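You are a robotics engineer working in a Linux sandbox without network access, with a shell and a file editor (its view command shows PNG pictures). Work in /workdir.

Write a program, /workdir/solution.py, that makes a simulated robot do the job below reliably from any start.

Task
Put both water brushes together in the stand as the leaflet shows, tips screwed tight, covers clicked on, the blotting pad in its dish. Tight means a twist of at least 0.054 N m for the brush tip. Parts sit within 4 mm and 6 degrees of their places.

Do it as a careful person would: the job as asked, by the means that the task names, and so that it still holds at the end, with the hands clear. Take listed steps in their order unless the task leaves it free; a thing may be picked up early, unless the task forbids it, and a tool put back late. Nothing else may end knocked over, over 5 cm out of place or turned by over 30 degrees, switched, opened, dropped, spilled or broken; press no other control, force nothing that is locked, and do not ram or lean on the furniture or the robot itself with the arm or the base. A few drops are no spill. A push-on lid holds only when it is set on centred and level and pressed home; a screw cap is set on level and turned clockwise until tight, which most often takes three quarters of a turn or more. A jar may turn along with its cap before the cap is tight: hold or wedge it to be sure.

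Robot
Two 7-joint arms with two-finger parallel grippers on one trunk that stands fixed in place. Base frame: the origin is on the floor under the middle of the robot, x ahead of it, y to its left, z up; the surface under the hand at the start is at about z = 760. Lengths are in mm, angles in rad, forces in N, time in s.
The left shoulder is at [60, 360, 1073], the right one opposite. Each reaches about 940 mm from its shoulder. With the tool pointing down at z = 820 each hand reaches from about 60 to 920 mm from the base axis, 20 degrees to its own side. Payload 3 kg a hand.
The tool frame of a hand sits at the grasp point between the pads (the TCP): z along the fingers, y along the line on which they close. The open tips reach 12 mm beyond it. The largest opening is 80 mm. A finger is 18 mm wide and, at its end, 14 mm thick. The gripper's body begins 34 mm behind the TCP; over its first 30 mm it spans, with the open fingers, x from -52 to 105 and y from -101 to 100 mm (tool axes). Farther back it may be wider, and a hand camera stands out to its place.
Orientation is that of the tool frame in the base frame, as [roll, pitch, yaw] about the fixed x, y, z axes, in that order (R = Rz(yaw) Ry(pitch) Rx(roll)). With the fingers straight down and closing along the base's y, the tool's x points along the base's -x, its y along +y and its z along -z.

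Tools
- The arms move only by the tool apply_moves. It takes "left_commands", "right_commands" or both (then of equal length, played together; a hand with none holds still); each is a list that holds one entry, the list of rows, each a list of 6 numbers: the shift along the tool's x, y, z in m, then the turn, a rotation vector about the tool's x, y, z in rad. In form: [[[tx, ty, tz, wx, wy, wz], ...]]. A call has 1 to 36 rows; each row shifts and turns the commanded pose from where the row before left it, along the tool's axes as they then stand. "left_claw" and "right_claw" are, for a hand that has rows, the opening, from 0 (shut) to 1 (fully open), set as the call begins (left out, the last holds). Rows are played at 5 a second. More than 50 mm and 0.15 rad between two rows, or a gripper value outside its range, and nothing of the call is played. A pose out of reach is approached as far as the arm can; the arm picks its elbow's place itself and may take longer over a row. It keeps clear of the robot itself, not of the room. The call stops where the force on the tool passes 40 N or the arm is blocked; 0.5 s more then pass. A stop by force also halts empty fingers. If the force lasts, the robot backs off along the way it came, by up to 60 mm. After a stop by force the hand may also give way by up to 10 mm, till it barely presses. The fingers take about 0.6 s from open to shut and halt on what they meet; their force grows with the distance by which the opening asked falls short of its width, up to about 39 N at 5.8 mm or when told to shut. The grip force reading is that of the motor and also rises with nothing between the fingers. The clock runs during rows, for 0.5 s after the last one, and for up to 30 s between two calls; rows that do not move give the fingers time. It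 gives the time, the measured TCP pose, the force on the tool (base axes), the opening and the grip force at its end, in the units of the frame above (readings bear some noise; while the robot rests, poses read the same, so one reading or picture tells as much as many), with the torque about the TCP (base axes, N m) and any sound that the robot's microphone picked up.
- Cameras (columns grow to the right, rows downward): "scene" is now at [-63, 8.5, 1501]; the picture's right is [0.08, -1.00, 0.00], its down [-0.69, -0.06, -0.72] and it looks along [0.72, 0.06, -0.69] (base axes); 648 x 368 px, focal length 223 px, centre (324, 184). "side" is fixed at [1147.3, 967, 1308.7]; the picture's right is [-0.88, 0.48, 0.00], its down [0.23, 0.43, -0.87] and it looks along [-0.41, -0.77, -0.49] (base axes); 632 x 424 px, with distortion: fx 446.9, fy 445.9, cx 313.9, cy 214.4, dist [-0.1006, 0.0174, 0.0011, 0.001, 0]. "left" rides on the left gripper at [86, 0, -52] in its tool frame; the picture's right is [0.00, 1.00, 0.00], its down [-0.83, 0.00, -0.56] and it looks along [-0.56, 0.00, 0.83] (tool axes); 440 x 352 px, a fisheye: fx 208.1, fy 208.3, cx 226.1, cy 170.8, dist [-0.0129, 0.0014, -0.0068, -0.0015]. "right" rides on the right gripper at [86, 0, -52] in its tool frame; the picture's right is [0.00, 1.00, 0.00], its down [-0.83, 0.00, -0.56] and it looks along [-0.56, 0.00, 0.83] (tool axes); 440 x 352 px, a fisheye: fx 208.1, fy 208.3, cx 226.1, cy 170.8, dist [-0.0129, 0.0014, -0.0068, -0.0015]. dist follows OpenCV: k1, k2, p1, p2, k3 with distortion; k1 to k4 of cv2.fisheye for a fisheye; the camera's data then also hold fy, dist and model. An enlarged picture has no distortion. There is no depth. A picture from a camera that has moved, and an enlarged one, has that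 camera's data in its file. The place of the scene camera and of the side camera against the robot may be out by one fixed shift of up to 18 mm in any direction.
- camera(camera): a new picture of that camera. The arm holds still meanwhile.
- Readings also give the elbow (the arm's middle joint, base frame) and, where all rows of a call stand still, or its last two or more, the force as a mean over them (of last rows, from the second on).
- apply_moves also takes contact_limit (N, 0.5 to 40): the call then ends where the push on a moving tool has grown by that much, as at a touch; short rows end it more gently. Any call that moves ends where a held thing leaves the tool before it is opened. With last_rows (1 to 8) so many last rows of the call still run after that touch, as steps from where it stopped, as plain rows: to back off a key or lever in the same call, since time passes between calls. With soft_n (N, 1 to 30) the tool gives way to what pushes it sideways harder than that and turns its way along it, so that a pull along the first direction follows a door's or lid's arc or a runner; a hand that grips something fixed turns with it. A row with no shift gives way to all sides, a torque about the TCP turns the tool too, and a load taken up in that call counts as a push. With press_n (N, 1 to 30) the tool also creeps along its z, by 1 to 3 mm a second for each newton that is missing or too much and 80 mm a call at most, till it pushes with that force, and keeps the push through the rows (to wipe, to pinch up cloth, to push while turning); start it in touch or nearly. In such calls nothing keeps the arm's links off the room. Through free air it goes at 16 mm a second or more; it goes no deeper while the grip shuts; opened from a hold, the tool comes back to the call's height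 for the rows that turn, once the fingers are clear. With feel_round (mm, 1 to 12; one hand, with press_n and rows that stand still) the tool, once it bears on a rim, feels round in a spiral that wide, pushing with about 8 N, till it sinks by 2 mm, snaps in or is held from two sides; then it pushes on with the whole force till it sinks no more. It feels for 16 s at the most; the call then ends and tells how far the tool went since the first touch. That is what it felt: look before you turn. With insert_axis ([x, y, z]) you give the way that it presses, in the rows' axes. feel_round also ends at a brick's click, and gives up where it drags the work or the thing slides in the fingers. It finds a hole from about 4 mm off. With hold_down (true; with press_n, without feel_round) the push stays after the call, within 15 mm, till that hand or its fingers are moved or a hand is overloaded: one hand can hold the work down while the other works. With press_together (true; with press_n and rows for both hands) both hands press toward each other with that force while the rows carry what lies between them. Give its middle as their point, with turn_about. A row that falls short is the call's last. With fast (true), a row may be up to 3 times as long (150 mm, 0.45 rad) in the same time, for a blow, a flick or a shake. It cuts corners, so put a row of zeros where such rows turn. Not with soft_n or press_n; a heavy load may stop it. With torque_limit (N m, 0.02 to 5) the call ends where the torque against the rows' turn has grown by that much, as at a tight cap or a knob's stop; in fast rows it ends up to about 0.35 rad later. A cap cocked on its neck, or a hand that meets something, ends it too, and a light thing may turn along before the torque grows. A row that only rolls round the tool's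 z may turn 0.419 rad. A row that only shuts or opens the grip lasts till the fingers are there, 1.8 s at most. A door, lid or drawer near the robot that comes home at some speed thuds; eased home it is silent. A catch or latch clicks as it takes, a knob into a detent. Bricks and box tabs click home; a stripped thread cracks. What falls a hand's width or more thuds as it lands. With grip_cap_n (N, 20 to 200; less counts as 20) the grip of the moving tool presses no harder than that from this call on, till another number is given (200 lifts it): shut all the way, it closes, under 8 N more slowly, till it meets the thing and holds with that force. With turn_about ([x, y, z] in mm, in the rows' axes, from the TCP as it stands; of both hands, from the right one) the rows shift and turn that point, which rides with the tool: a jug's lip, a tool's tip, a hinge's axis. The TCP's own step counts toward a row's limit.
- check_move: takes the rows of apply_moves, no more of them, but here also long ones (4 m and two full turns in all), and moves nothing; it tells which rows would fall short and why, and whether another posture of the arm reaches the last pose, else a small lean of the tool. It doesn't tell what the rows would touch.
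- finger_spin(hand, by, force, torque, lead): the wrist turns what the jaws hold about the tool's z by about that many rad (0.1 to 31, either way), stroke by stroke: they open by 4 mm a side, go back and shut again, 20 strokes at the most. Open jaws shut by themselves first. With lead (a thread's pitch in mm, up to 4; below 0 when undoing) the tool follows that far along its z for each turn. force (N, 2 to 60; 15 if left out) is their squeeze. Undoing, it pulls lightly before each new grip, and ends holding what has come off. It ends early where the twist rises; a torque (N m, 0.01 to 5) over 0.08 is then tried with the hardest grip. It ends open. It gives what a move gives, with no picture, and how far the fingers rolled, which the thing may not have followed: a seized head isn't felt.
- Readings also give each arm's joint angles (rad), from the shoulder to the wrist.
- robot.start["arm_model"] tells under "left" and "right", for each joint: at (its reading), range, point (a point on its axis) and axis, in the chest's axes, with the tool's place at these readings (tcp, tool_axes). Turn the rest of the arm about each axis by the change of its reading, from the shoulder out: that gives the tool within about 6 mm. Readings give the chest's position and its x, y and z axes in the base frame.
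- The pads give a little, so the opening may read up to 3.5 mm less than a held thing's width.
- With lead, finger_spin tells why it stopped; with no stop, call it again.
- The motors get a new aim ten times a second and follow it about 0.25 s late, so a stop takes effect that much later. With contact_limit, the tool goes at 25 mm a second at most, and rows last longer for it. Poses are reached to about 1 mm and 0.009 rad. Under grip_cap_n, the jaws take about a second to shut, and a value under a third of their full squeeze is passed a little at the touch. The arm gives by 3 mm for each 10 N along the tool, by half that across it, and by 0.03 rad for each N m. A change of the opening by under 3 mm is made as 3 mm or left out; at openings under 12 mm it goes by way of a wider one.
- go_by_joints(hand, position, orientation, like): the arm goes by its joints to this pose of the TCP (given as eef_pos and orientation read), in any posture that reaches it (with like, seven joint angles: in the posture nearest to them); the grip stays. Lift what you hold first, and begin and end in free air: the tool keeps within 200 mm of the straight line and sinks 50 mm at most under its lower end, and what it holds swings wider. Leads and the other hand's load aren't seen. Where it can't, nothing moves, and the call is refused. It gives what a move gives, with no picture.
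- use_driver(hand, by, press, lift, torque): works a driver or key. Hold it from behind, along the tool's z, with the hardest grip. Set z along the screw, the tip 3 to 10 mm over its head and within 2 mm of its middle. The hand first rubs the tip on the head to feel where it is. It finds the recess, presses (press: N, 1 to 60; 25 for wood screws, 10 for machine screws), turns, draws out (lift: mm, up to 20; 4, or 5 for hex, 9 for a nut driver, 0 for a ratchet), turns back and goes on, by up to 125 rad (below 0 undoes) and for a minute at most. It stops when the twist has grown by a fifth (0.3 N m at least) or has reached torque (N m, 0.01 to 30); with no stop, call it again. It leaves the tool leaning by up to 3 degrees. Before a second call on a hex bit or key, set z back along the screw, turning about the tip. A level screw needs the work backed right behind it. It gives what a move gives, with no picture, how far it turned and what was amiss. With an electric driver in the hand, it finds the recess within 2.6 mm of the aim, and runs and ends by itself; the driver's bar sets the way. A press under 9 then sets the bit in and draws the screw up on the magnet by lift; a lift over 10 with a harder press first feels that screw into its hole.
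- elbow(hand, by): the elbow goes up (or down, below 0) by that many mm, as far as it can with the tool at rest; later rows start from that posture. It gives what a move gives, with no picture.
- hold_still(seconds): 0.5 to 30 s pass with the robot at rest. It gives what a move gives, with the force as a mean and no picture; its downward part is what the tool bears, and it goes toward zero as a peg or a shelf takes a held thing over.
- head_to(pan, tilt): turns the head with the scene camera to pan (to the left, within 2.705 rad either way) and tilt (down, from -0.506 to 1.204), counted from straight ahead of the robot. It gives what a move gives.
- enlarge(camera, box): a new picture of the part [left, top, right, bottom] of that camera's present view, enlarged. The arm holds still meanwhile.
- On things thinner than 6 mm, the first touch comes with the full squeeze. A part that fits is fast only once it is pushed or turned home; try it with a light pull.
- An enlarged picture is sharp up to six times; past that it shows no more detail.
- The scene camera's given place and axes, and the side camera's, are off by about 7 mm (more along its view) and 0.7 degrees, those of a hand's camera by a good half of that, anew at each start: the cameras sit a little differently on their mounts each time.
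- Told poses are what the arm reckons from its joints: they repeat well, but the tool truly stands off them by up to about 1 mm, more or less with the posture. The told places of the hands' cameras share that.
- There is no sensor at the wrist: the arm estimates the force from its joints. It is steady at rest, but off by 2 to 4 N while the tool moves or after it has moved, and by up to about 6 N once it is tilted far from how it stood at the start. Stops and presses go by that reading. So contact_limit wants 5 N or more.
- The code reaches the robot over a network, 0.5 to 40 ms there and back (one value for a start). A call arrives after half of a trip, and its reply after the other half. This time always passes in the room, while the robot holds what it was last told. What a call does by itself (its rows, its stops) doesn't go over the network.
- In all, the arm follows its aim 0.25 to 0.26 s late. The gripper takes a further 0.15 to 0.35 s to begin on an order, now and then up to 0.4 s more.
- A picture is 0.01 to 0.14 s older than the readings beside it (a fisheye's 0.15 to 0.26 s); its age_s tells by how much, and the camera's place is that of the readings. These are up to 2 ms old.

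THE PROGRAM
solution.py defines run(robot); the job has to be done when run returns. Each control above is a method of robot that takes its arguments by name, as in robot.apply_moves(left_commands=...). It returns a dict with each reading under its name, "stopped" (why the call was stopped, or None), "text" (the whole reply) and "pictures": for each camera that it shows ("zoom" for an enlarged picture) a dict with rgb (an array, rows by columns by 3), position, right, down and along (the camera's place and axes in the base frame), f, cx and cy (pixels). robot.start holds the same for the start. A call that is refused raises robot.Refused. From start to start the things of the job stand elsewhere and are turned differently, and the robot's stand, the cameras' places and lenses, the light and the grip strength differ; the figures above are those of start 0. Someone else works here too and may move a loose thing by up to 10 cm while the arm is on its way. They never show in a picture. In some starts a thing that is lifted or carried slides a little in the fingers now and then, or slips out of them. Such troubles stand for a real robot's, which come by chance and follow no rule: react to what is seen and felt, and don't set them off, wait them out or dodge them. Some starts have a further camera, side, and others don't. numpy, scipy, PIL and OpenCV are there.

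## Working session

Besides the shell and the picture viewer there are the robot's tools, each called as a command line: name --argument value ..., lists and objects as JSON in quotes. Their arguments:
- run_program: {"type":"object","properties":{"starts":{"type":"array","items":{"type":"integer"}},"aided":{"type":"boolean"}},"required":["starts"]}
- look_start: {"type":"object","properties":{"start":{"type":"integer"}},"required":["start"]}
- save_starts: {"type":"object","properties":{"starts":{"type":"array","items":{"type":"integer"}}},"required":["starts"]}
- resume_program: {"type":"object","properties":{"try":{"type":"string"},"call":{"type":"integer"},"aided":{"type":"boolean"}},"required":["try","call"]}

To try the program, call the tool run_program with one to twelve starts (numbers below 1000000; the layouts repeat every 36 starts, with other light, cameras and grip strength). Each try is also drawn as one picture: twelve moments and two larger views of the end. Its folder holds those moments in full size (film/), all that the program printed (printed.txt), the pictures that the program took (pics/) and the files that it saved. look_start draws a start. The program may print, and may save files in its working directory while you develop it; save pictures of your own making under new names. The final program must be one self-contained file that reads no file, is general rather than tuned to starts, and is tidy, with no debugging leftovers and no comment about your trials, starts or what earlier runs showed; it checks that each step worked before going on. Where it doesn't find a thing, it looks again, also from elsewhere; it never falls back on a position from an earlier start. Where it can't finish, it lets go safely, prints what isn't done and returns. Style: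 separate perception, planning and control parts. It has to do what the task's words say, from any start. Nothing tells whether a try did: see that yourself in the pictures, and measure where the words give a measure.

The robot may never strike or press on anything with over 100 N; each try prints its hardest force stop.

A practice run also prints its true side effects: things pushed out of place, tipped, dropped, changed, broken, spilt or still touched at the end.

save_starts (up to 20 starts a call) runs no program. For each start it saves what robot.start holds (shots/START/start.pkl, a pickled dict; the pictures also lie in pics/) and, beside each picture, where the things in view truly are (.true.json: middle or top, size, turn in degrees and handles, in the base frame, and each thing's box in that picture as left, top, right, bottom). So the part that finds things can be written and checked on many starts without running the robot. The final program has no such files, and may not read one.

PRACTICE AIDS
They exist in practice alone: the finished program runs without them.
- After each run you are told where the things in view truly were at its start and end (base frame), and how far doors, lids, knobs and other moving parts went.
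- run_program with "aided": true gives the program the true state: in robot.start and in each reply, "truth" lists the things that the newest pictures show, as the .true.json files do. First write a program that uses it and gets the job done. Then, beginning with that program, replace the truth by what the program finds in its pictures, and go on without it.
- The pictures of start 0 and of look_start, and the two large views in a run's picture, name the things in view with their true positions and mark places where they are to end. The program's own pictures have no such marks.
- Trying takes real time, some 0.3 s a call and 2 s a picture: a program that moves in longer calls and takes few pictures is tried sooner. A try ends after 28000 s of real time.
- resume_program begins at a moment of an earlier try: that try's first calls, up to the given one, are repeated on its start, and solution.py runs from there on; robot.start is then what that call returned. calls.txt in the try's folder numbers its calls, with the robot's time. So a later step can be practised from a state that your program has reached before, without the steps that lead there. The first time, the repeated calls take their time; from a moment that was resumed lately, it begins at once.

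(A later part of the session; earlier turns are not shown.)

```bash
cd /workdir && sed -n 1,380p dev/src/f_*.py
```

```text
# ======================================================================================
# The job
# ======================================================================================

# The camera's bearing, its lean from upright and the hand's heading in degrees, and the distance.
CALIBRATION_VIEWS = ((0, 20, 0, 330), (0, 45, 0, 150), (60, 25, 80, 190), (0, 8, 170, 160), (-60, 25, -80, 260))


def slanting(bearing, lean):
    """The direction of a look from a bearing that leans from straight down."""
    return -level(bearing) * math.sin(lean) - Z * math.cos(lean)


@dataclass
class Hold:
    """A part in a hand, with its pose in the tool frame."""
    arm: Arm
    part: Part
    offset: np.ndarray
    width: float

    @property
    def frame(self):
        return self.arm.tool @ self.offset

    def points(self):
        return transform(self.offset, self.part.shape.vertices()[::3])

    def lost(self):
        return self.arm.opening < self.width - 5.5


class Bench:
    """What is known of the bench, and the ways to look at it and to move over it."""

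    ARM_SPACING = 15.0

    def __init__(self, robot):
        self.link = Link(robot)
        self.arms = [Arm(self.link, side) for side in ('left', 'right')]
        self.stand = self.board = self.leaflet = self.hold = None
        self.head_shift, self.head_balance = np.zeros(3), None
        self.parts = [Part(PAD, 'magenta'), *(Part(BARREL, colour) for colour in HOLES),
                      *(Part(TIPS[colour], colour) for colour in HOLES), *(Part(COVER, colour) for colour in HOLES)]

    def part(self, colour, kind):
        return next(part for part in self.parts if (part.colour, part.kind) == (colour, kind))

    def others(self, *without):
        """The parts that are known to lie or stand somewhere."""
        held = self.hold.part if self.hold else None
        return [part for part in self.parts if part.frame is not None and part is not held and part not in without]

    def below(self, part):
        """The parts in the stand on which a part goes."""
        return [other for other in self.others(part) if other.seated and other.colour == part.colour]

    def screens(self, *without):
        """The things that may hide a part."""
        boxes = stand_boxes(self.stand) + leaflet_boxes(self.leaflet)
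        return boxes + [box for part in self.others(*without) for box in part.shape.boxes(part.frame)]

    def boxes(self, *without):
        """Everything that the arms have to keep clear of."""
        if self.leaflet is None:
            return [Box.spanning(np.eye(4), (400, -900, 0), (1400, 900, TABLE_HEIGHT + 200))]
        return bench_boxes(self.board) + self.screens(*without)

    def other(self, arm):
        return self.arms[arm is self.arms[0]]

    def arms_near(self, point):
        return sorted(self.arms, key=lambda arm: np.linalg.norm(arm.planner.chain.shoulder - point))

    # Moving

    def surroundings(self, arm):
        """Everything that an arm has to keep clear of, the other arm and its load included."""
        other = self.other(arm)
        boxes = other.boxes()
        if self.hold and self.hold.arm is other:
            boxes += self.hold.part.shape.boxes(self.hold.frame)
        return self.boxes() + [box.grown(self.ARM_SPACING) for box in boxes]

    def travel(self, arm, postures, goal=None, alone=True):
        """Swings an arm to the first of some postures to which there is a clear way; tells whether it could."""
        if alone:
            self.rest(self.other(arm))
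        load = self.hold.points() if self.hold and self.hold.arm is arm else None
        boxes = self.surroundings(arm)
        for joints in postures:
            for direct in (True, False):
                route = arm.planner.route(arm.joints, joints, arm.opening, load, boxes, direct)
                if route is None:
                    break
                *steps, _ = arm.planner.steps([arm.joints, *route])
                if all(arm.swing(step) for step in steps) and arm.swing(joints, goal):
                    return True
        return False

    def go(self, arm, postures, goal=None, alone=True):
        if not self.travel(arm, postures, goal, alone):
            raise Trouble(f'the {arm.side} arm has no clear way')

    def rest(self, *arms):
        """Takes arms out of the way, in the order in which they can pass each other."""
        arms = [arm for arm in arms if np.abs(arm.joints - arm.planner.rest).max() > 0.3]
        for arm in [arm for arm in arms if not self.travel(arm, [arm.planner.rest], alone=False)]:
            self.go(arm, [arm.planner.rest], alone=False)

    def aim_camera(self, arm, target, direction, distances, heading=None, without=(), beside=None):
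        """Brings a hand's camera to where it sees a target along a direction; tells whether it could.

        With a heading, the camera's side of the hand points as nearly that way as it can.
        With beside, the boxes that the other arm is going to fill, that arm stays where it is.
        """
        alone, screens = beside is None, self.screens(*without)
        boxes = self.boxes() if alone else self.surroundings(arm) + [box.grown(self.ARM_SPACING) for box in beside]
        for distance in distances:
            if any(box.hides(target - direction * distance, target[None] + Z)[0] for box in screens):
                continue
            options = []
            for goal in viewing_poses(arm.mount, target, direction, distance):
                if goal[2, 2] < -0.45 and arm.planner.hand_gap(goal, FULL_OPENING, boxes) > 18:
                    astray = 0 if heading is None else 4 * angle_between(goal[:3, 0] * (1, 1, 0), level(heading))
                    options += [(cost + astray, joints, goal)
                                for cost, joints in arm.planner.postures(goal, boxes, arm.joints)[:1]]
            options.sort(key=lambda option: option[0])
            if any(self.travel(arm, [joints], goal, alone) for _, joints, goal in options[:3]):
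                return True
        return False

    # Looking

    def head_view(self, target, width):
        """An enlarged picture from the head, this many mm wide at the target."""
        self.rest(*self.arms)
        lens = self.link.robot.start['pictures']['scene']
        offset = target - lens['position']
        self.link.call('head_to', pan=heading_of(offset), tilt=math.atan2(-offset[2], np.linalg.norm(offset[:2])))
        self.link.call('hold_still', seconds=0.5)
        size = np.array(lens['rgb'].shape[1::-1])
        half = np.minimum(size / size[0] * lens['f'] * width / 2 / np.linalg.norm(offset), size / 2)
        box = [int(value) for value in (*(size / 2 - half), *(size / 2 + half))]
        view = View(self.link.call('enlarge', camera='scene', box=box)['pictures']['zoom'], balance=self.head_balance)
        view.frame = shifted(view.frame, self.head_shift)
        return view

    def get_bearings(self):
        """Finds the stand and the leaflet with the head, then measures the stand with each hand."""
        for x, y in ((700, 0), (700, 250), (700, -250), (500, 0)):
            around = pose((x, y, TABLE_HEIGHT + STAND_TO_TABLE))
            view = self.head_view(around[:3, 3], 800)
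            score, seen = spot_stand(view, around, 260)
            if score > 0.65:
                break
        else:
            raise Trouble('the stand was not found')
        self.stand = self.board = seen
        self.head_balance = white_balance([view], seen)
        self.leaflet = fit_leaflet(self.head_view(transform(seen, (-40, 260, 40)), 750), seen)
        for arm in self.arms:
            self.calibrate(arm)
        self.head_shift = self.stand[:3, 3] - seen[:3, 3]
        self.leaflet = shifted(self.leaflet, self.head_shift)

    def calibrate(self, arm):
        """Looks at the stand from several sides, to learn where it is and how the hand's camera sits."""
        home = heading_of(arm.planner.chain.shoulder - self.stand[:3, 3])
        for further in (0, 40):
            views, guess = [], self.stand
            for side, lean, heading, distance in CALIBRATION_VIEWS:
                if self.aim_camera(arm, transform(guess, (0, -20, 0)), slanting(home + side * DEG, lean * DEG),
                                   distance + further + np.array([0, 40]), home + heading * DEG):
                    margin = 8 if views else 30
                    views.append(arm.look(transform(guess, corners((-36 - margin, -100 - margin, -5),
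                                                                   (36 + margin, 50 + margin, 0)))))
                    score, seen = spot_stand(views[0], self.stand, 40)
                    guess = seen if score > 0.6 else guess
            fit = calibrate(views, guess)
            if fit.support > 0.6:
                self.stand = self.board = fit.frame
                arm.correction, arm.balance = arm.correction @ fit.correction, white_balance(views, fit.frame)
                return
        raise Trouble(f'the {arm.side} camera did not find the stand')

    def follow_stand(self, frame, tolerance):
        """Takes a new pose of the stand down if it has been moved; tells whether it has."""
        distance, angle = difference(frame, self.stand)
        if distance < tolerance and angle < tolerance * 0.7 * DEG:
            return False
        self.stand = frame
        for part in self.parts:
            if part.seated:
                part.frame = place_of(part, frame)
        return True

    def track_stand(self, view):
        """Looks for the stand in a wide view; tells whether it has been moved."""
        score, seen = spot_stand(view, self.stand, 130)
        if score < 0.5:
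            return False
        seated = [box for part in self.parts if part.seated for box in part.shape.boxes(place_of(part, seen))]
        fit = fit_stand([view], seen, seated, spread=(3, 3, 0, 0, 0, 0.05), reaches=(5, 3, 2))
        return fit.support > 0.55 and self.follow_stand(fit.frame, 5)

    def note(self, view, parts, low, high):
        """Takes down where a wide view shows loose parts, if that is not where they were."""
        known = [part for part in self.others(*parts) if part.seated or part.sure] + labels(self.stand)
        found = spot_parts(view, parts, self.board @ pose(-Z * STAND_TO_BOARD), low, high, known,
                           stand_boxes(self.stand) + leaflet_boxes(self.leaflet))
        known += [Part(part.shape, part.colour, frame) for part, frame in found.items()]
        found |= spot_parts(view, [part for part in parts if part not in found], self.stand, (-70, -150), (70, 90), known, [])
        for part, frame in found.items():
            hub = transform(frame, part.shape.hub)
            if part.frame is None or np.linalg.norm(np.cross(part.hub - hub, unit(hub - view.eye))) > 9:
                part.frame, part.sure = frame, False

    def survey(self):
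        """Looks over the bench with the head."""
        view = self.head_view(transform(self.board, (-10, -30, -STAND_TO_BOARD)), 800)
        self.track_stand(view)
        self.note(view, [part for part in self.parts if not part.seated], (-200, -410), (220, 340))

    def search(self, part):
        """Looks for a part from above with the hands, first near the stand and then further out."""
        for x, y in ((20, -20), (20, 130), (20, -190), (-100, 60), (-100, -140), (160, 60), (160, -140),
                     (0, -380), (170, 260), (170, -360), (300, 0), (0, -560)):
            target = transform(self.board, (x, y, 0))
            for arm in self.arms_near(target):
                home = heading_of(arm.planner.chain.shoulder - target)
                if any(self.aim_camera(arm, target, slanting(home, lean * DEG), (260, 330), home) for lean in (5, 25, 45)):
                    view = arm.look(target + corners((-120, -120, -35), (120, 120, -35)))
                    loose = [other for other in self.parts if other.colour == part.colour and not other.seated]
                    self.note(view, [other for other in loose if other is part or not other.sure],
                              (x - 170, y - 170), (x + 170, y + 170))
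                    break
            if part.frame is not None and self.inspect(part):
                return
        raise Trouble(f'the {part.name} was not found')

    def inspect(self, part):
        """Measures a loose part from two sides; forgets its place if it is not there."""
        axis = heading_of(part.frame[:3, 0 if part.shape is PAD else 2])
        views = []
        for arm in self.arms_near(part.hub):
            home = heading_of(arm.planner.chain.shoulder - part.hub)
            slants = [slanting(axis + bearing * DEG, lean * DEG) for lean in (32, 16)
                      for bearing in (40, -40, 140, -140, 0, 180)] + [slanting(home, lean * DEG) for lean in (5, 25, 45)]
            while slants and len(views) < 2:
                taken = [unit(part.hub - view.eye) for view in views]
                slants = [slant for slant in slants if all(angle_between(slant, other) > 25 * DEG for other in taken)]
                slants.sort(key=lambda slant: sum(slant @ other for other in taken) if taken
                            else slant @ level(home) + 2 * abs(slant[2] + 0.85))
                if slants and self.aim_camera(arm, part.hub, slants.pop(0), (190, 250, 320), without=[part]):
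                    views.append(arm.look(part.extent(12 if part.sure else 24)))
            if views:
                break
        others = [other for other in self.others(part) if other.sure or np.linalg.norm(other.hub - part.hub) > 15]
        screens = [box for other in others if other.sure for box in other.shape.boxes(other.frame)]
        part.frame = measure_lying(views, part, others, stand_boxes(self.stand) + leaflet_boxes(self.leaflet) + screens)
        part.sure = part.frame is not None
        return part.sure

    def locate(self, part):
        """Finds out exactly where a loose part and its neighbours are now."""
        if part.sure and stand_boxes(self.stand)[1].distance(part.hub) < 20 and part.shape is PAD and self.inspect(part):
            return
        for _ in range(2):
            self.survey()
            if part.frame is not None and self.inspect(part):
                break
        else:
            self.search(part)
        for other in self.others(part):
            if not other.sure and np.linalg.norm(other.hub - part.hub) < 45 + other.shape.length / 2:
                rough = other.frame
                if not self.inspect(other):
                    other.frame = rough

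    def misplaced(self, arm, parts):
        """Which seated parts a hand's camera does not see in their places, each with its pose if it shows."""
        outline = transform(self.stand, corners((-42, -115, -16), (42, 58, 0)))
        view = arm.look(np.vstack([outline, *(part.extent(6) for part in parts)]))
        view.screens += hand_boxes(self.other(arm).tool, self.other(arm).opening)
        seated = [box for part in self.others() if part.seated for box in part.shape.boxes(part.frame)]
        stand = fit_stand([view], self.stand, seated, spread=(3, 3, 0, 0, 0, 0.03), reaches=(12, 8, 5, 3, 2))
        if stand.support < 0.45:
            self.track_stand(view)
            return dict.fromkeys(parts)
        self.follow_stand(stand.frame, 2.5)
        wrong = {}
        for part in parts:
            place, below = place_of(part, stand.frame), self.below(part)
            spread = (2, 2, 2, 0.08, 0.08, 0.04) if part.shape is PAD else (0.8, 0.8, 2, 0.02, 0.02, 0)
            fit = fit_part([view], part, place, spread, below + labels(self.stand), self.screens(part, *below))
            shown = fit.cover > 0.55 and fit.support > 0.35
            distance = np.linalg.norm(transform(fit.frame, part.shape.middle) - transform(place, part.shape.middle))
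            if not shown or distance > 3.5 or angle_between(fit.frame[:3, 2], Z) > 6 * DEG:
                wrong[part] = fit.frame if shown else None
        return wrong

    def confirm(self, parts, watcher=None):
        """Makes sure that parts sit in their places; those that no look shows there count as loose again."""
        wrong = self.misplaced(watcher, parts) if watcher else dict.fromkeys(parts)
        for bearing in (165, 215, 125):
            if not wrong:
                return
            target = transform(self.stand, (0, -20, 40))
            slants = [slanting(heading_of(self.stand[:3, 0]) + bearing * DEG, lean * DEG) for lean in (45, 30)]
            for arm, slant in itertools.product(self.arms_near(target - 100 * slants[0]), slants):
                if self.aim_camera(arm, target, slant, (270, 340), without=self.parts):
                    wrong = self.misplaced(arm, list(wrong))
                    break
        for part, frame in wrong.items():
            if frame is None or part.shape is PAD:
                part.frame, part.sure, part.seated = frame, frame is not None, False
            part.fastened = False
        if wrong:
            raise Trouble(f'the {next(iter(wrong)).name} is not in its place')

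    def post_watcher(self, mouth, stations):
        """Brings the free hand's camera to where it sees the seat, and the held part above it, from the side."""
        hold = self.hold
        watcher, part = self.other(hold.arm), hold.part
        below = self.below(part)
        ends = np.vstack([section(10, 10, height, count=6) for height in (0, part.shape.length)])
        sights = [(marks, self.screens(*below) + hand_boxes(tool, hold.width)[:1]) for marks, tool in
                  ((mouth + section(12, 12, 1, count=6), stations[0]), (transform(stations[1] @ hold.offset, ends), stations[1]))]
        target = (mouth + 2 * sights[1][0].mean(axis=0)) / 3
        home = heading_of(watcher.planner.chain.shoulder - target)
        options = []
        for bearing, lean in itertools.product(np.arange(0, 360, 15) * DEG, (62 * DEG, 50 * DEG, 38 * DEG)):
            direction = slanting(bearing, lean)
            across = abs(direction @ hold.arm.tool[:3, 1])
            hidden = np.mean([np.any([box.hides(target - 250 * direction, marks) for box in screens], axis=0).mean()
                              for marks, screens in sights])
            if across > 0.45 and hidden < 0.5:
                options.append((4 * hidden - across - 0.3 * math.cos(bearing - home), direction))
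        options.sort(key=lambda option: option[0])
        reserved = [Box(shifted(box.frame, (stations[1] - stations[0])[:3, 3]), box.half, box.rounding) for box in hold.arm.boxes()]
        if any(self.aim_camera(watcher, target, direction, (230, 300), without=below, beside=reserved)
               for _, direction in options[:16]):
            return watcher
        return None

    def look_in_hand(self, views):
        """Measures how the held part sits in the fingers."""
        hold, tool = self.hold, self.hold.arm.tool
        part, guess = hold.part, hold.frame
        if part.shape is PAD:
            guess = max((guess @ symmetry for symmetry in symmetries(PAD)),
                        key=lambda frame: frame[:3, 1] @ tool[:3, 1] - frame[:3, 2] @ tool[:3, 2])
            spread = (3, 0.6, 3, 0.01, 0.1, 0.01)
        else:
            if part.shape.round:
                guess = pose(guess[:3, 3], axes(guess[:3, 2], np.cross(tool[:3, 1], guess[:3, 2])))
            spread = np.array([2.5, 0.6, 4, 0.01, 0.1, 0])
            if abs(guess[:3, 1] @ tool[:3, 1]) < 0.5:
                spread = spread[[1, 0, 2, 4, 3, 5]]
        pivot = Z * transform(inverse(guess), tool[:3, 3])[2]
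        fit = fit_part(views, part, guess, spread, self.others() + labels(self.stand), pivot=pivot)
        if fit.cover < 0.5 or fit.support < 0.3:
            raise Trouble(f'the {part.name} cannot be made out in the fingers')
        hold.offset = nearest_twin(inverse(tool) @ fit.frame, hold.offset, part.shape)


class Job(Bench):
    """The steps of the leaflet."""

    HOVER = 45.0

    # Taking and shifting

    def choose_grasp(self, part, for_seating, extra=()):
        """The best grasp that an arm can make: the arm, the grasp and postures above it; or None."""
        boxes = self.boxes(part) + list(extra)
        options = []
        for grasp in clear_grasps(part, boxes, for_seating)[:400]:
            if options and (len(options) > 5 or grasp.cost > min(option[0] for option in options) - 1.5):
```

```bash
cd /workdir && sed -n 381,740p dev/src/f_*.py; cat dev/debug.py; cat dev/brief.sh
```

```text
                break
            tool = part.frame @ inverse(grasp.offset)
            for arm in self.arms_near(part.hub):
                ways = arm.planner.entry([shifted(tool, Z * self.HOVER), tool], boxes, arm.planner.ready)
                if not ways:
                    continue
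                seats = [(0,)]
                if for_seating:
                    seats = seatings(arm.planner, part, grasp.offset, grasp.width, self.stand, boxes, ways[0][1])
                if seats:
                    options.append((grasp.cost + 0.5 * (ways[0][0] + seats[0][0]), arm, grasp, [way[1] for way in ways]))
        return min(options, key=lambda option: option[0])[1:] if options else None

    def take(self, part, arm, grasp, postures):
        """Grips a part where a last look shows it, and lifts it."""
        tool = part.frame @ inverse(grasp.offset)
        arm.grip(grasp.opening, grip_cap_n=200)
        self.go(arm, postures, shifted(tool, Z * self.HOVER))
        view = arm.look(part.extent(10))
        frame = part.frame if part.shape is PAD else upright_frame(part)
        spread = (1.5, 1.5, 0.3, 0.01, 0.01, 0.05) if part.shape is PAD else (0.3, 2, 1.5, 0.06, 0.01, 0)
        seen = Part(part.shape, part.colour, frame if part.shape.round else part.frame)
        fit = fit_part([view], seen, seen.frame, spread, self.others(part), self.screens(part), part.shape.hub)
        change = fit.frame @ inverse(seen.frame)
        if fit.cover < 0.6 or np.linalg.norm(transform(change, part.hub) - part.hub) > 4:
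            part.sure = False
            raise Trouble(f'the {part.name} is no longer where it was')
        part.frame = change @ part.frame
        tool = shifted(change @ tool, Z * (tool - change @ tool)[2, 3])
        arm.settle(shifted(tool, Z * 22), 0.5)
        part.sure = False
        if arm.touch(tool, step=2.0):
            if arm.tool[2, 3] - tool[2, 3] > 2.5:
                raise Trouble(f'the fingers met something on their way to the {part.name}')
            arm.move(shifted(arm.tool, Z * 1.5))
        arm.grip(0, grip_cap_n=25 if part.shape is PAD else 200)
        self.hold = Hold(arm, part, inverse(arm.tool) @ part.frame, grasp.width)
        if self.hold.lost() or arm.opening > grasp.width + 2:
            arm.grip(grasp.opening)
            self.hold = None
            raise Trouble(f'the fingers did not close on the {part.name}')
        self.hold.offset = centred(self.hold.offset, part.shape, grasp.width)
        arm.move(shifted(arm.tool, Z * self.HOVER), step=12)

    def lay_down(self):
        """Lays the held part on a free place of the board, where it is easy to take."""
        hold = self.hold
        arm, part, boxes = hold.arm, hold.part, self.boxes()
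        places = resting_places(part, self.board, boxes)[:150]
        for lift, frame in itertools.product((6, 12, 20), places):
            tools = [frame @ symmetry @ inverse(hold.offset) for symmetry in symmetries(part.shape)]
            for tool in sorted(tools, key=lambda tool: tool[2, 2])[:4 if part.shape is PAD else 1]:
                if arm.planner.hand_gap(shifted(tool, Z * lift), hold.width + 12, boxes) < 1:
                    continue
                above = shifted(tool, Z * self.HOVER)
                ways = arm.planner.entry([above, shifted(tool, Z * (lift - 6))], boxes, arm.joints)
                if ways and self.travel(arm, [joints for _, joints in ways], above):
                    arm.move(shifted(tool, Z * (lift + 6)))
                    arm.touch(shifted(tool, Z * -4), force=6, step=1.0)
                    arm.grip(hold.width + 12)
                    part.frame, self.hold = frame, None
                    arm.move(shifted(arm.tool, Z * self.HOVER), step=12)
                    return
        raise Trouble(f'there is no place to lay the {part.name}')

    def set_down(self):
        """Lowers the held part onto whatever is below it, and lets go."""
        hold = self.hold
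        arm = hold.arm
        arm.touch(shifted(arm.tool, Z * (TABLE_HEIGHT - arm.tool[2, 3])), force=6)
        arm.grip(hold.width + 12)
        hold.part.frame, self.hold = None, None
        arm.move(shifted(arm.tool, Z * self.HOVER), step=12)

    def free_hand(self):
        if self.hold:
            try:
                self.lay_down()
            except Trouble:
                self.recover()
                if self.hold:
                    self.set_down()

    def shift(self, part):
        """Brings a located part that lies badly to where it can be taken for seating."""
        choice = self.choose_grasp(part, for_seating=False)
        if choice is None:
            raise Trouble(f'the {part.name} cannot be reached')
        self.take(part, *choice)
        self.lay_down()

    def fetch(self, part):
        """Takes a part in a grasp that is good for seating it, shifting it first where it has to."""
        self.free_hand()
        for _ in range(4):
            self.locate(part)
            choice = self.choose_grasp(part, for_seating=True)
            if choice is not None:
                self.take(part, *choice)
                return
            self.shift(part)
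        raise Trouble(f'the {part.name} cannot be taken the right way round')

    def make_room(self, part):
        """Shifts a part that the upright brushes would later keep the hand from."""
        brushes = [box for colour in HOLES for box in
                   [Box.spanning(self.stand, (-9, HOLES[colour] - 10, 0), (9, HOLES[colour] + 10, 126))]]
        self.free_hand()
        if part.frame is not None and min(box.distance(part.hub + Z * 50) for box in brushes) > 125:
            return
        self.locate(part)
        if self.choose_grasp(part, True, brushes) is None and self.choose_grasp(part, False) is not None:
            self.shift(part)

    # Seating

    def look_past_hand(self, arm, points):
        """A view of points near the holding hand, which may hide some of them."""
        hold = self.hold
        if hold.lost():
            raise Trouble(f'the {hold.part.name} slipped out')
        hold.part.frame = hold.frame
        view = arm.look(points)
        if arm is not hold.arm:
            view.screens += hand_boxes(hold.arm.tool, hold.arm.opening)
        return view

    def measure_seat(self, arm):
        """Where a hand's camera sees the seat of the held part; None if it does not."""
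        part = self.hold.part
        carried = part.shape.boxes(self.hold.frame)
        if part.kind in ('pad', 'barrel'):
            low, high = (-112, -10) if part.shape is PAD else (-54, 57)
            view = self.look_past_hand(arm, transform(self.stand, corners((-40, low, -8), (40, high, 0))))
            screens = [box for other in self.others() for box in other.shape.boxes(other.frame)]
            fit = fit_stand([view], self.stand, screens + carried, spread=(3, 3, 0, 0, 0, 0.02), reaches=(12, 8, 5, 3, 2))
            return seat_of(part, fit.frame) if fit.support > 0.45 else None
        below = self.below(part)
        standing = Part(standing_shape(part.colour, part.kind == 'cover'), part.colour, seat_of(below[0], self.stand))
        view = self.look_past_hand(arm, standing.extent(5))
        height = TIP_SET_ON if part.kind == 'tip' else COVER_HOME
        fit = fit_part([view], standing, standing.frame, (1.2, 1.2, 0, 0.006, 0.006, 0.05),
                       [part, *labels(self.stand)], self.screens(*below) + carried, Z * height)
        return pose(transform(fit.frame, Z * height), self.stand[:3, :3]) if fit.cover > 0.5 and fit.support > 0.3 else None

    def line_up(self, symmetry, watcher):
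        """Lines the held part up over its seat, as its own hand and the watcher see both.

        Gives the tool's pose for seating.
        """
        hold = self.hold
        arm, part = hold.arm, hold.part
        eyes = [arm, watcher] if watcher else [arm]
        arm.move(seating_stations(seat_of(part, self.stand) @ symmetry @ inverse(hold.offset), part)[0])
        seats = [self.measure_seat(eye) for eye in eyes]
        if seats[-1] is None and self.track_stand(self.look_past_hand(eyes[-1], self.stand[:3, 3] + corners((-150, -150, 0), (150, 150, 0)))):
            raise Trouble('the stand has been moved')
        if all(seat is None for seat in seats):
            raise Trouble(f'the seat of the {part.name} cannot be made out')
        seats = [seat if seat is not None else next(seen for seen in seats if seen is not None) for seat in seats]
        for look in range(3):
            before = hold.offset
            arm.settle(seating_stations(seats[0] @ symmetry @ inverse(before), part)[1], 1.0)
            part.frame = hold.frame
            views = [self.look_past_hand(eye, part.extent(7)) for eye in eyes]
            for view, seat in zip(views, seats):
                view.frame = shifted(view.frame, (seats[0] - seat)[:3, 3])
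            self.look_in_hand(views)
            distance, angle = difference(before, hold.offset)
            if distance < 2 and angle < 2 * DEG:
                break
        return seats[0] @ symmetry @ inverse(hold.offset)

    def lower(self, tool, aside):
        """Lowers the held part into its seat; tells whether it went down all the way."""
        arm, kind = self.hold.arm, self.hold.part.kind
        tool = shifted(tool, aside)
        arm.settle(shifted(tool, Z * (ENTRY[kind] + 3)), 0.25)
        if not arm.touch(shifted(tool, Z * 5), step=1.5):
            arm.touch(shifted(tool, Z * -3), step=0.8)
        if self.hold.lost():
            raise Trouble(f'the {self.hold.part.name} slipped out')
        return arm.tool[2, 3] - tool[2, 3] < {'pad': 3.5, 'barrel': 4, 'tip': 2.2, 'cover': 4}[kind]

    def seat(self, part):
        """Takes a part and sets it into its seat."""
        if self.hold is None or self.hold.part is not part:
            self.fetch(part)
        hold = self.hold
        arm = hold.arm
        ways = seatings(arm.planner, part, hold.offset, hold.width, self.stand, self.boxes(), arm.joints)
        if not ways:
            self.lay_down()
            raise Trouble(f'the {part.name} sat badly in the fingers')
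        symmetry = ways[0][1]
        seat = seat_of(part, self.stand)
        stations = seating_stations(seat @ symmetry @ inverse(hold.offset), part)
        self.go(arm, [joints for _, twin, joints in ways if twin is symmetry], stations[0])
        watcher = self.post_watcher(transform(seat, Z * ENTRY[part.kind]), stations[:2])
        for aside in ((0, 0), (0, 0), (0.9, 0), (-0.9, 0)):
            tool = self.line_up(symmetry, watcher)
            if self.lower(tool, np.array([*aside, 0])):
                break
            arm.move(shifted(arm.tool, Z * (tool[2, 3] + ENTRY[part.kind] + 12 - arm.tool[2, 3])), step=6)
        else:
            self.lay_down()
            raise Trouble(f'the {part.name} would not go into its seat')
        if part.kind == 'cover':
            part.fastened = any(arm.press(force) for force in (16, 24, 31))
        self.let_go(part)
        self.confirm([part], watcher)
        self.rest(self.other(arm))

    def let_go(self, part):
        arm = self.hold.arm
        arm.grip(self.hold.width + (7 if part.kind == 'pad' else 11))
        part.frame, part.sure, part.seated, self.hold = seat_of(part, self.stand), True, True, None
        away = Z * 50 if part.kind == 'pad' else -arm.tool[:3, 2] * 45 + Z * 10
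        arm.move(shifted(arm.tool, away), step=10)

    # Fastening

    def reach_over(self, place, opening):
        """Brings a hand, fingers down, above a point over the brushes; gives the arm and its pose at the point."""
        boxes, options = self.boxes(), []
        for arm in self.arms_near(place):
            for heading in np.arange(0, 360, 45) * DEG:
                tool = pose(place, axes(-Z, level(heading)))
                for cost, joints in arm.planner.entry([shifted(tool, Z * 55), tool], boxes, arm.planner.ready)[:1]:
                    options.append((cost + 2 * abs(joints[6] - arm.planner.ready[6]), arm, tool, joints))
        if not options:
            raise Trouble('no hand reaches over the stand')
        _, arm, tool, joints = min(options, key=lambda option: option[0])
        arm.grip(opening, grip_cap_n=200)
        self.go(arm, [joints], shifted(tool, Z * 55))
        return arm, tool

    def see_seated(self, arm, part, spread):
        """Measures a part on its barrel from where the hand is."""
        view = arm.look(part.extent(10))
        below = self.below(part)
        screens = self.screens(part, *below)
        return fit_part([view], part, part.frame, spread, below, screens, part.shape.hub)

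    def screw(self, tip):
        """Screws a tip tight from above, and turns its barrel back to the middle of its play."""
        grip_height = 26.0
        arm, tool = self.reach_over(transform(tip.frame, Z * grip_height), 28)
        fit = self.see_seated(arm, tip, (1.5, 1.5, 0.7, 0.01, 0.01, 0))
        if fit.cover < 0.6 or fit.support < 0.3:
            self.confirm([tip])
            raise Trouble(f'the {tip.name} cannot be made out from above')
        tool = shifted(tool, (transform(fit.frame, Z * 15) - tool[:3, 3]) * (1, 1, 0))
        lowest = shifted(tool, Z * (seat_of(tip, self.stand)[2, 3] - TIP_SET_ON + TIP_HOME + grip_height - tool[2, 3]))
        arm.settle(shifted(tool, Z * 14))
        if arm.touch(tool, step=1.5):
            arm.move(shifted(arm.tool, Z * 2.5))
        rolled, stops = 0.0, 0
        while stops < 2 and rolled < 12 * math.pi:
            room = arm.tool[2, 3] - lowest[2, 3]
            lead = {'lead': 1.5} if room > 0.7 else {}
            step, tight = arm.spin(2 * math.pi, force=15, torque=0.09, **lead)
            rolled += step
            stops = stops + 1 if tight and (stops == 0 or step < 0.3) else int(tight)
            if step < 0.05 and not tight:
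                break
        tip.fastened = stops >= 2
        if tip.fastened:
            tip.frame = place_of(tip, self.stand)
            arm.grip(0, grip_cap_n=20)
            arm.move(nudged(arm.tool, [0, 0, 0, 0, 0, -5.5 * DEG]))
        arm.grip(28)
        arm.move(shifted(arm.tool, Z * 55), step=12)
        if not tip.fastened:
            raise Trouble(f'the {tip.name} did not come tight')

    def push_home(self, cover):
        """Presses a cover down with the shut fingers until it clicks."""
        arm, tool = self.reach_over(transform(cover.frame, Z * (COVER.length + FINGER_REACH)), 0)
        arm.settle(shifted(tool, Z * 15))
        arm.touch(shifted(tool, Z * -4), step=1.0)
        cover.fastened = any(arm.press(force) for force in (22, 30))
        arm.move(shifted(arm.tool, Z * 55), step=12)
        if not cover.fastened:
            raise Trouble(f'the {cover.name} did not click')

    # The order of the work

    def recover(self):
        """Notes a part that has slipped out, and gets a hand that is down among the things clear again."""
        self.link.call('hold_still', seconds=1.5)
        if self.hold and self.hold.lost():
            self.hold.part.frame, self.hold.part.sure, self.hold = None, False, None
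        for arm in self.arms:
            if self.leaflet is not None and arm.planner.hand_gap(arm.tool, arm.opening, self.boxes()) < 15:
                arm.aim = arm.tool
                arm.touch(shifted(arm.tool, Z * 50), force=15, step=5)

    def persist(self, step, *arguments, attempts=6):
        """Tries a step several times; a held part gets a new grasp after every second failure."""
        for attempt in range(attempts):
            try:
                if attempt:
                    self.recover()
                    if attempt % 2 == 0:
                        self.free_hand()
                return step(*arguments)
            except Trouble as trouble:
                print(f'Setback: {trouble}.')
                if attempt == attempts - 1:
                    raise

    def fit(self, part):
        if not part.seated:
            self.seat(part)
        if part.kind == 'tip' and not part.fastened:
            self.screw(part)
        if part.kind == 'cover' and not part.fastened:
            self.push_home(part)

    def assemble(self):
        """Fits all parts that are not fitted yet, in the leaflet's order, and looks the result over."""
        for part in self.parts:
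            if part.kind == 'barrel' and not any(other.seated for other in self.parts[1:]):
                for later in self.parts[3:]:
                    self.persist(self.make_room, later)
            self.persist(self.fit, part)
        self.confirm([part for part in self.parts if part.kind in ('pad', 'cover')])

    def work(self):
        self.persist(self.get_bearings)
        self.persist(self.survey)
        self.persist(self.assemble, attempts=2)

    def undone(self):
        return [part.name for part in self.parts
                if not part.seated or (part.kind in ('tip', 'cover') and not part.fastened)]

    def finish(self):
        """Lays down what is still held and takes the hands clear."""
        for step in (self.recover, self.free_hand, lambda: self.rest(*self.arms)):
            try:
                step()
            except Trouble as trouble:
                print(f'While clearing up: {trouble}.')


def run(robot):
    job = Job(robot)
    try:
        job.work()
    except Trouble as trouble:
        print(f'Giving up: {trouble}.')
    finally:
        job.finish()
    print(f'Not done: {", ".join(job.undone())}.' if job.undone() else 'Done.')
# ---- development hooks ----
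import pickle,time,traceback
np.set_printoptions(precision=2,suppress=True,linewidth=200)
LOG=[]; NOW={'n':0,'truth':None,'t':0,'pic':0}
def say(*a): print(f"[{NOW['n']} {NOW['t']:.0f}s]",*a)
_call=Link.call
def call(self,name,**a):
    NOW['n']+=1
    try: r=_call(self,name,**a)
    except Trouble as t: say('REFUSED',str(t)[-40:],np.array(a.get('position',0)),np.array(a.get('like',0)),self.readings[a['hand']+'_joint angles'] if 'hand' in a else ''); raise
    NOW['t']=r.get('time',NOW['t'])
    if r.get('truth'): NOW['truth']=r['truth']
    if r.get('stopped') and 'changed by as mu' not in r['stopped']: say('STOP',name,r['stopped'][:150])
    for l in r['text'].splitlines():
        if l.startswith('heard'): say(l)
    return r
Link.call=call
_vi=View.__init__
def vi(self,picture,*a,**k):
    _vi(self,picture,*a,**k); self.n=NOW['n']
View.__init__=vi
def pack(v): return dict(n=v.n,rgb=np.clip(v.rgb,0,255).astype(np.uint8),frame=v.frame.copy(),focal=v.focal,centre=v.centre,screens=[(b.frame,b.half) for b in v.screens])
VIEWS={}
def keep(views):
    for v in views: VIEWS[v.n]=pack(v)
    return [v.n for v in views]
def true_near(name,p):
    T=[t for t in NOW['truth'] or [] if name in t['name'] and t['name'].startswith(('brush','blot')) and 'centre' in t]
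    if not T: return ''
    t=min(T,key=lambda t:np.linalg.norm(np.array(t['centre'])-p)); return f"true {np.array(t['centre'])-p} yaw {t.get('yaw')} tilt {t.get('tilt')}"
def bx(boxes): return [(b.frame,b.half) for b in boxes]
_fp=fit_part
def fit_part(views,part,guess,spread,others=(),boxes=(),pivot=None):
    f=_fp(views,part,guess,spread,others,boxes,pivot); m=transform(f.frame,part.shape.middle); who=traceback.extract_stack()[-2].name
    LOG.append(dict(what='fit',who=who,frames=[v.frame.copy() for v in views],views=keep(views),kind=part.kind,pieces=part.shape.pieces,colour=part.colour,guess=guess,spread=spread,pivot=pivot,boxes=bx(boxes),others=[(o.kind,o.colour,o.frame) for o in others],frame=f.frame,support=f.support,cover=f.cover,truth=NOW['truth']))
    d=inverse(guess)@f.frame; pv=part.shape.middle if pivot is None else pivot
    say(' fit',who,part.name,m,f'hd {heading_of(f.frame[:3,2])/DEG:.0f} tilt {math.acos(np.clip(f.frame[2,2],-1,1))/DEG:.1f} sup {f.support:.2f} cov {f.cover:.2f} d',transform(d,pv)-pv,turn_vector(d[:3,:3])/DEG,f'bore {bore_darkness(views,f.frame):.2f}' if part.kind=='cover' and who=='measure_lying' else '',true_near(part.kind,m) if part.kind!='brush' else '')
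    return f
_fs=fit_stand
def fit_stand(views,guess,boxes=(),**k):
    f=_fs(views,guess,boxes,**k)
    LOG.append(dict(what='stand',views=keep(views),guess=guess,boxes=bx(boxes),frame=f.frame,correction=f.correction,support=f.support))
    say(' stand',f.frame[:3,3],f'{heading_of(f.frame[:3,0])/DEG:.2f} sup {f.support:.2f}'); return f
_sp=spot_parts
def spot_parts(view,parts,*a):
    r=_sp(view,parts,*a); LOG.append(dict(what='spot',views=keep([view]),found=[(p.kind,p.colour,f) for p,f in r.items()],wanted=[(p.kind,p.colour) for p in parts],args=a[:3],truth=NOW['truth']))
    say(' spot missing',[p.name for p in parts if p not in r]); return r
def wrap(cls,name,show=lambda s,a,r:''):
    f=getattr(cls,name)
    def g(self,*a,**k):
        t=time.process_time(); r=f(self,*a,**k)
        say(name,*[x.name if isinstance(x,Part) else x.side for x in a if isinstance(x,(Part,Arm))],show(self,a,r),f'cpu {time.process_time()-t:.1f}' if time.process_time()-t>4 else ''); return r
    setattr(cls,name,g)
def gr(s,a,r):
    if r is None: return 'none'
    o=r[1].offset; return f'{r[0].side} seating={r[1].for_seating} off {inverse(o)[:3,3]} toolz {inverse(o)[:3,2]} open {r[1].opening:.0f} cost {r[1].cost:.1f} q {r[2][0]}'
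wrap(Bench,'calibrate',lambda s,a,r:f'{a[0].correction[:3,3]} {turn_vector(a[0].correction[:3,:3])/DEG} {a[0].balance}')
wrap(Job,'choose_grasp',gr)
wrap(Job,'take',lambda s,a,r:f'w {a[1].opening} F {a[1].reading("gripper_force")}')
wrap(Job,'lower',lambda s,a,r:f'{r} left {s.hold.arm.tool[:3,3]-a[0][:3,3]} F {s.hold.arm.reading("wrist_force")} q {s.hold.arm.joints}')
wrap(Bench,'post_watcher',lambda s,a,r:r and f'{r.side} {r.tool[:3,3]} q {r.joints}'); wrap(Bench,'misplaced',lambda s,a,r:f'{[p.name for p in r]}'); wrap(Job,'lay_down'); wrap(Job,'let_go'); wrap(Bench,'search')
wrap(Job,'reach_over',lambda s,a,r:f'{r[0].side} q {r[0].joints}')
wrap(Arm,'spin',lambda s,a,r:f'{r} {s.tool[:3,3]} F {s.reading("wrist_force")} q7 {s.joints[6]}')
wrap(Arm,'press',lambda s,a,r:f'{a[0]} {r} {s.tool[:3,3]} F {s.reading("wrist_force")}')
def yaws(s):
    if NOW['truth'] is None: return ''
    s.link.call('camera',camera=s.side); return [(t['centre'],t.get('yaw')) for t in NOW['truth'] if t['name'] in('brush barrel','brush stand')]
wrap(Arm,'spin',lambda s,a,r:yaws(s) if r[1] else '')
wrap(Job,'screw',lambda s,a,r:yaws(min(s.arms,key=lambda m:m.tool[2,3])))
_run=run
def run(robot):
    try: _run(robot)
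    except Exception: traceback.print_exc(); print(traceback.format_exc())
    finally: print('calls',NOW['n'],'cpu',time.process_time()); pickle.dump((LOG,VIEWS),open('log.pkl','wb'))
# usage: brief.sh run [from]
grep -v -e measure_lying -e ' stand ' -e 'spot missing \[\]' -e 'post_watcher' -e 'let_go' -e 'fit take' -e 'spin $' -e 'spin  $' -e 'STOP finger_spin' -e 'misplaced.*\[\]' -e reach_over /workdir/runs/$1*/printed.txt | tail -n +${2:-1} | cut -c1-${3:-190}
```

```bash
cd /workdir && grep ' fit ' runs/027*/printed.txt | awk '{print $4,$5,$6}' | paste - <(grep ' fit ' runs/027*/printed.txt | grep -o 'sup [0-9.]* cov [0-9.]*') | sort | awk '{k=$1" "$2" "$3; a[k]=a[k]" "$5"/"$7} END{for(k in a) print k, a[k]}' | sort; grep -n 'spin\|screw' runs/027*/printed.txt | grep -v 'spin *$' | cut -c1-220
```

```text
look_in_hand blue barrel  0.77/0.72
look_in_hand blue cover  0.87/0.82
look_in_hand blue tip  0.78/0.77
look_in_hand magenta pad  0.65/0.90 0.66/0.90
look_in_hand orange barrel  0.73/0.89
look_in_hand orange cover  0.77/0.92
look_in_hand orange tip  0.80/0.88
measure_lying blue barrel  0.87/0.92 0.87/0.92 0.94/0.91 0.95/0.92
measure_lying blue cover  0.88/0.88 0.92/0.94 0.98/0.95 0.99/0.88
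measure_lying blue tip  0.38/0.82 0.49/0.83 0.97/0.94 0.98/0.92
measure_lying magenta pad  0.78/0.90
measure_lying orange barrel  0.92/0.98 0.98/0.98
measure_lying orange cover  0.80/0.96 0.89/0.96 0.98/0.96 0.99/0.97
measure_lying orange tip  0.42/0.88 0.53/0.88 0.95/0.98 0.98/0.99
measure_seat blue barrel  0.81/0.90 0.88/0.84
measure_seat blue brush  0.93/0.66 0.93/0.86
measure_seat orange barrel  0.92/0.96 0.95/0.55
measure_seat orange brush  0.85/0.96 0.91/0.91
misplaced blue barrel  0.94/0.79 1.00/0.53
misplaced blue cover  0.96/0.83 0.98/0.69
misplaced blue tip  0.95/0.80
misplaced magenta pad  0.93/0.82 1.00/0.77
misplaced orange barrel  0.99/0.73
misplaced orange cover  0.95/0.97 0.98/0.90
misplaced orange tip  0.97/0.94
see_seated blue tip  0.97/0.83
see_seated orange tip  0.90/0.91
take blue barrel  0.99/0.93
take blue cover  0.98/0.88 0.98/0.94
take blue tip  0.92/0.92 0.93/0.88
take magenta pad  0.92/0.94
take orange barrel  0.92/0.93
take orange cover  0.99/0.99
take orange tip  0.91/0.99
96:[493 661s] spin (6.283, False) [730.9  80.3 889.6] F [0.9 0.6 0.2] q7 -1.124 
98:[494 691s] spin (6.283, False) [730.9  80.2 888.4] F [-1.4  0.6 -3.7] q7 -1.101 
100:[495 721s] spin (6.283, False) [731.   80.3 887.3] F [-0.8 -1.3 -2.3] q7 -1.086 
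102:[496 733s] STOP finger_spin the twist at the wrist rose to the torque asked for
103:[496 733s] spin (0.035, True) [730.9  79.8 887.4] F [-0.9 -0.3 -1.2] q7 -1.285 
104:[497 733s] spin [([731.0, 80.0, 821.0], 88.0), ([731.0, 30.0, 821.0], 92.0), ([731.0, 27.0, 783.0], -90.0)] 
105:[498 745s] STOP finger_spin the twist at the wrist rose to the torque asked for
106:[498 745s] spin (0.157, True) [730.1  79.2 887.5] F [-0.4 -1.4 -0.8] q7 -1.51 
107:[499 745s] spin [([731.0, 80.0, 821.0], 87.0), ([731.0, 30.0, 821.0], 91.0), ([731.0, 27.0, 783.0], -90.0)] 
108:[504 752s] screw blue tip [([731.0, 80.0, 821.0], 93.0), ([731.0, 30.0, 821.0], 91.0), ([731.0, 27.0, 783.0], -90.0)] 
128:[594 899s] spin (6.283, False) [731.9  32.3 889.2] F [-1.9 -0.2  1.1] q7 -1.058 
130:[595 928s] spin (6.283, False) [731.3  32.  888.5] F [ 0.1 -0.9 -0.7] q7 -1.03 
132:[596 958s] spin (6.283, False) [729.9  32.7 888.2] F [-2.5 -0.7  0.5] q7 -1.018 
134:[597 974s] STOP finger_spin the twist at the wrist rose to the torque asked for
135:[597 974s] spin (1.344, True) [730.5  33.1 888.4] F [ 0.  -0.7 -1. ] q7 -1.468 
136:[598 974s] spin [([731.0, 80.0, 821.0], 93.0), ([731.0, 31.0, 821.0], 87.0), ([731.0, 27.0, 783.0], -90.0)] 
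137:[599 980s] STOP finger_spin the force on the tool passed its limit at 40 N (the readings are from after the stop); the commanded pose is now the measured one
138:[599 980s] spin (0.716, False) [731.1  32.7 889.8] F [ 0.6 -2.   0.5] q7 -2.241 
140:[600 992s] STOP finger_spin the twist at the wrist rose to the torque asked for
141:[600 992s] spin (0.209, True) [730.9  31.7 889.9] F [-0.1  1.5  0.4] q7 -2.527 
142:[601 992s] spin [([731.0, 80.0, 821.0], 93.0), ([731.0, 30.0, 821.0], 84.0), ([731.0, 27.0, 783.0], -90.0)] 
143:[602 1004s] STOP finger_spin the twist at the wrist rose to the torque asked for
144:[602 1004s] spin (0.035, True) [731.   31.8 889.9] F [-1.9 -0.7 -2.4] q7 -2.723 
145:[603 1004s] spin [([731.0, 80.0, 821.0], 93.0), ([731.0, 30.0, 821.0], 84.0), ([731.0, 27.0, 783.0], -90.0)] 
146:[608 1011s] screw orange tip [([731.0, 80.0, 821.0], 93.0), ([731.0, 30.0, 821.0], 90.0), ([731.0, 27.0, 783.0], -90.0)] 
```

```bash
cd /workdir && grep -n 'see_seated\|reach_over' runs/027*/printed.txt | cut -c1-220; sed -n '588,610p' runs/027*/calls.txt | cut -c1-260
```

```text
94:[488 626s] reach_over left q [ 0.38  0.68  0.03  1.4  -0.02  1.06 -1.17] 
95:[490 626s]  fit see_seated blue tip [730.79  79.97 892.11] hd -84 tilt 0.6 sup 0.97 cov 0.83 d [ 0.57  0.13 -0.88] [0.56 0.06 0.  ]  true [0.21 0.03 0.89] yaw -163.0 tilt 0
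126:[586 860s] reach_over left q [ 0.43  0.76  0.04  1.26 -0.04  1.12 -1.09] 
127:[588 861s]  fit see_seated orange tip [732.3   30.96 893.11] hd 28 tilt 0.0 sup 0.90 cov 0.91 d [1.95 0.98 0.12] [-0.01  0.02  0.  ]  true [-0.3  -0.96 -0.11] yaw 169.0 tilt 0
588 860.6 s enlarge
589 862.9 s apply_moves
590 864.1 s apply_moves
591 865.2 s apply_moves
592 866.4 s apply_moves
593 868.9 s apply_moves
594 898.8 s finger_spin
595 928.4 s finger_spin
596 957.9 s finger_spin
597 974.5 s finger_spin
598 974.5 s camera
599 980.0 s finger_spin
600 991.7 s finger_spin
601 991.7 s camera
602 1003.8 s finger_spin
603 1003.9 s camera
604 1006.2 s apply_moves
605 1007.4 s apply_moves
606 1009.3 s apply_moves
607 1011.2 s apply_moves
608 1011.3 s camera
609 1012.5 s go_by_joints
610 1013.6 s go_by_joints
```

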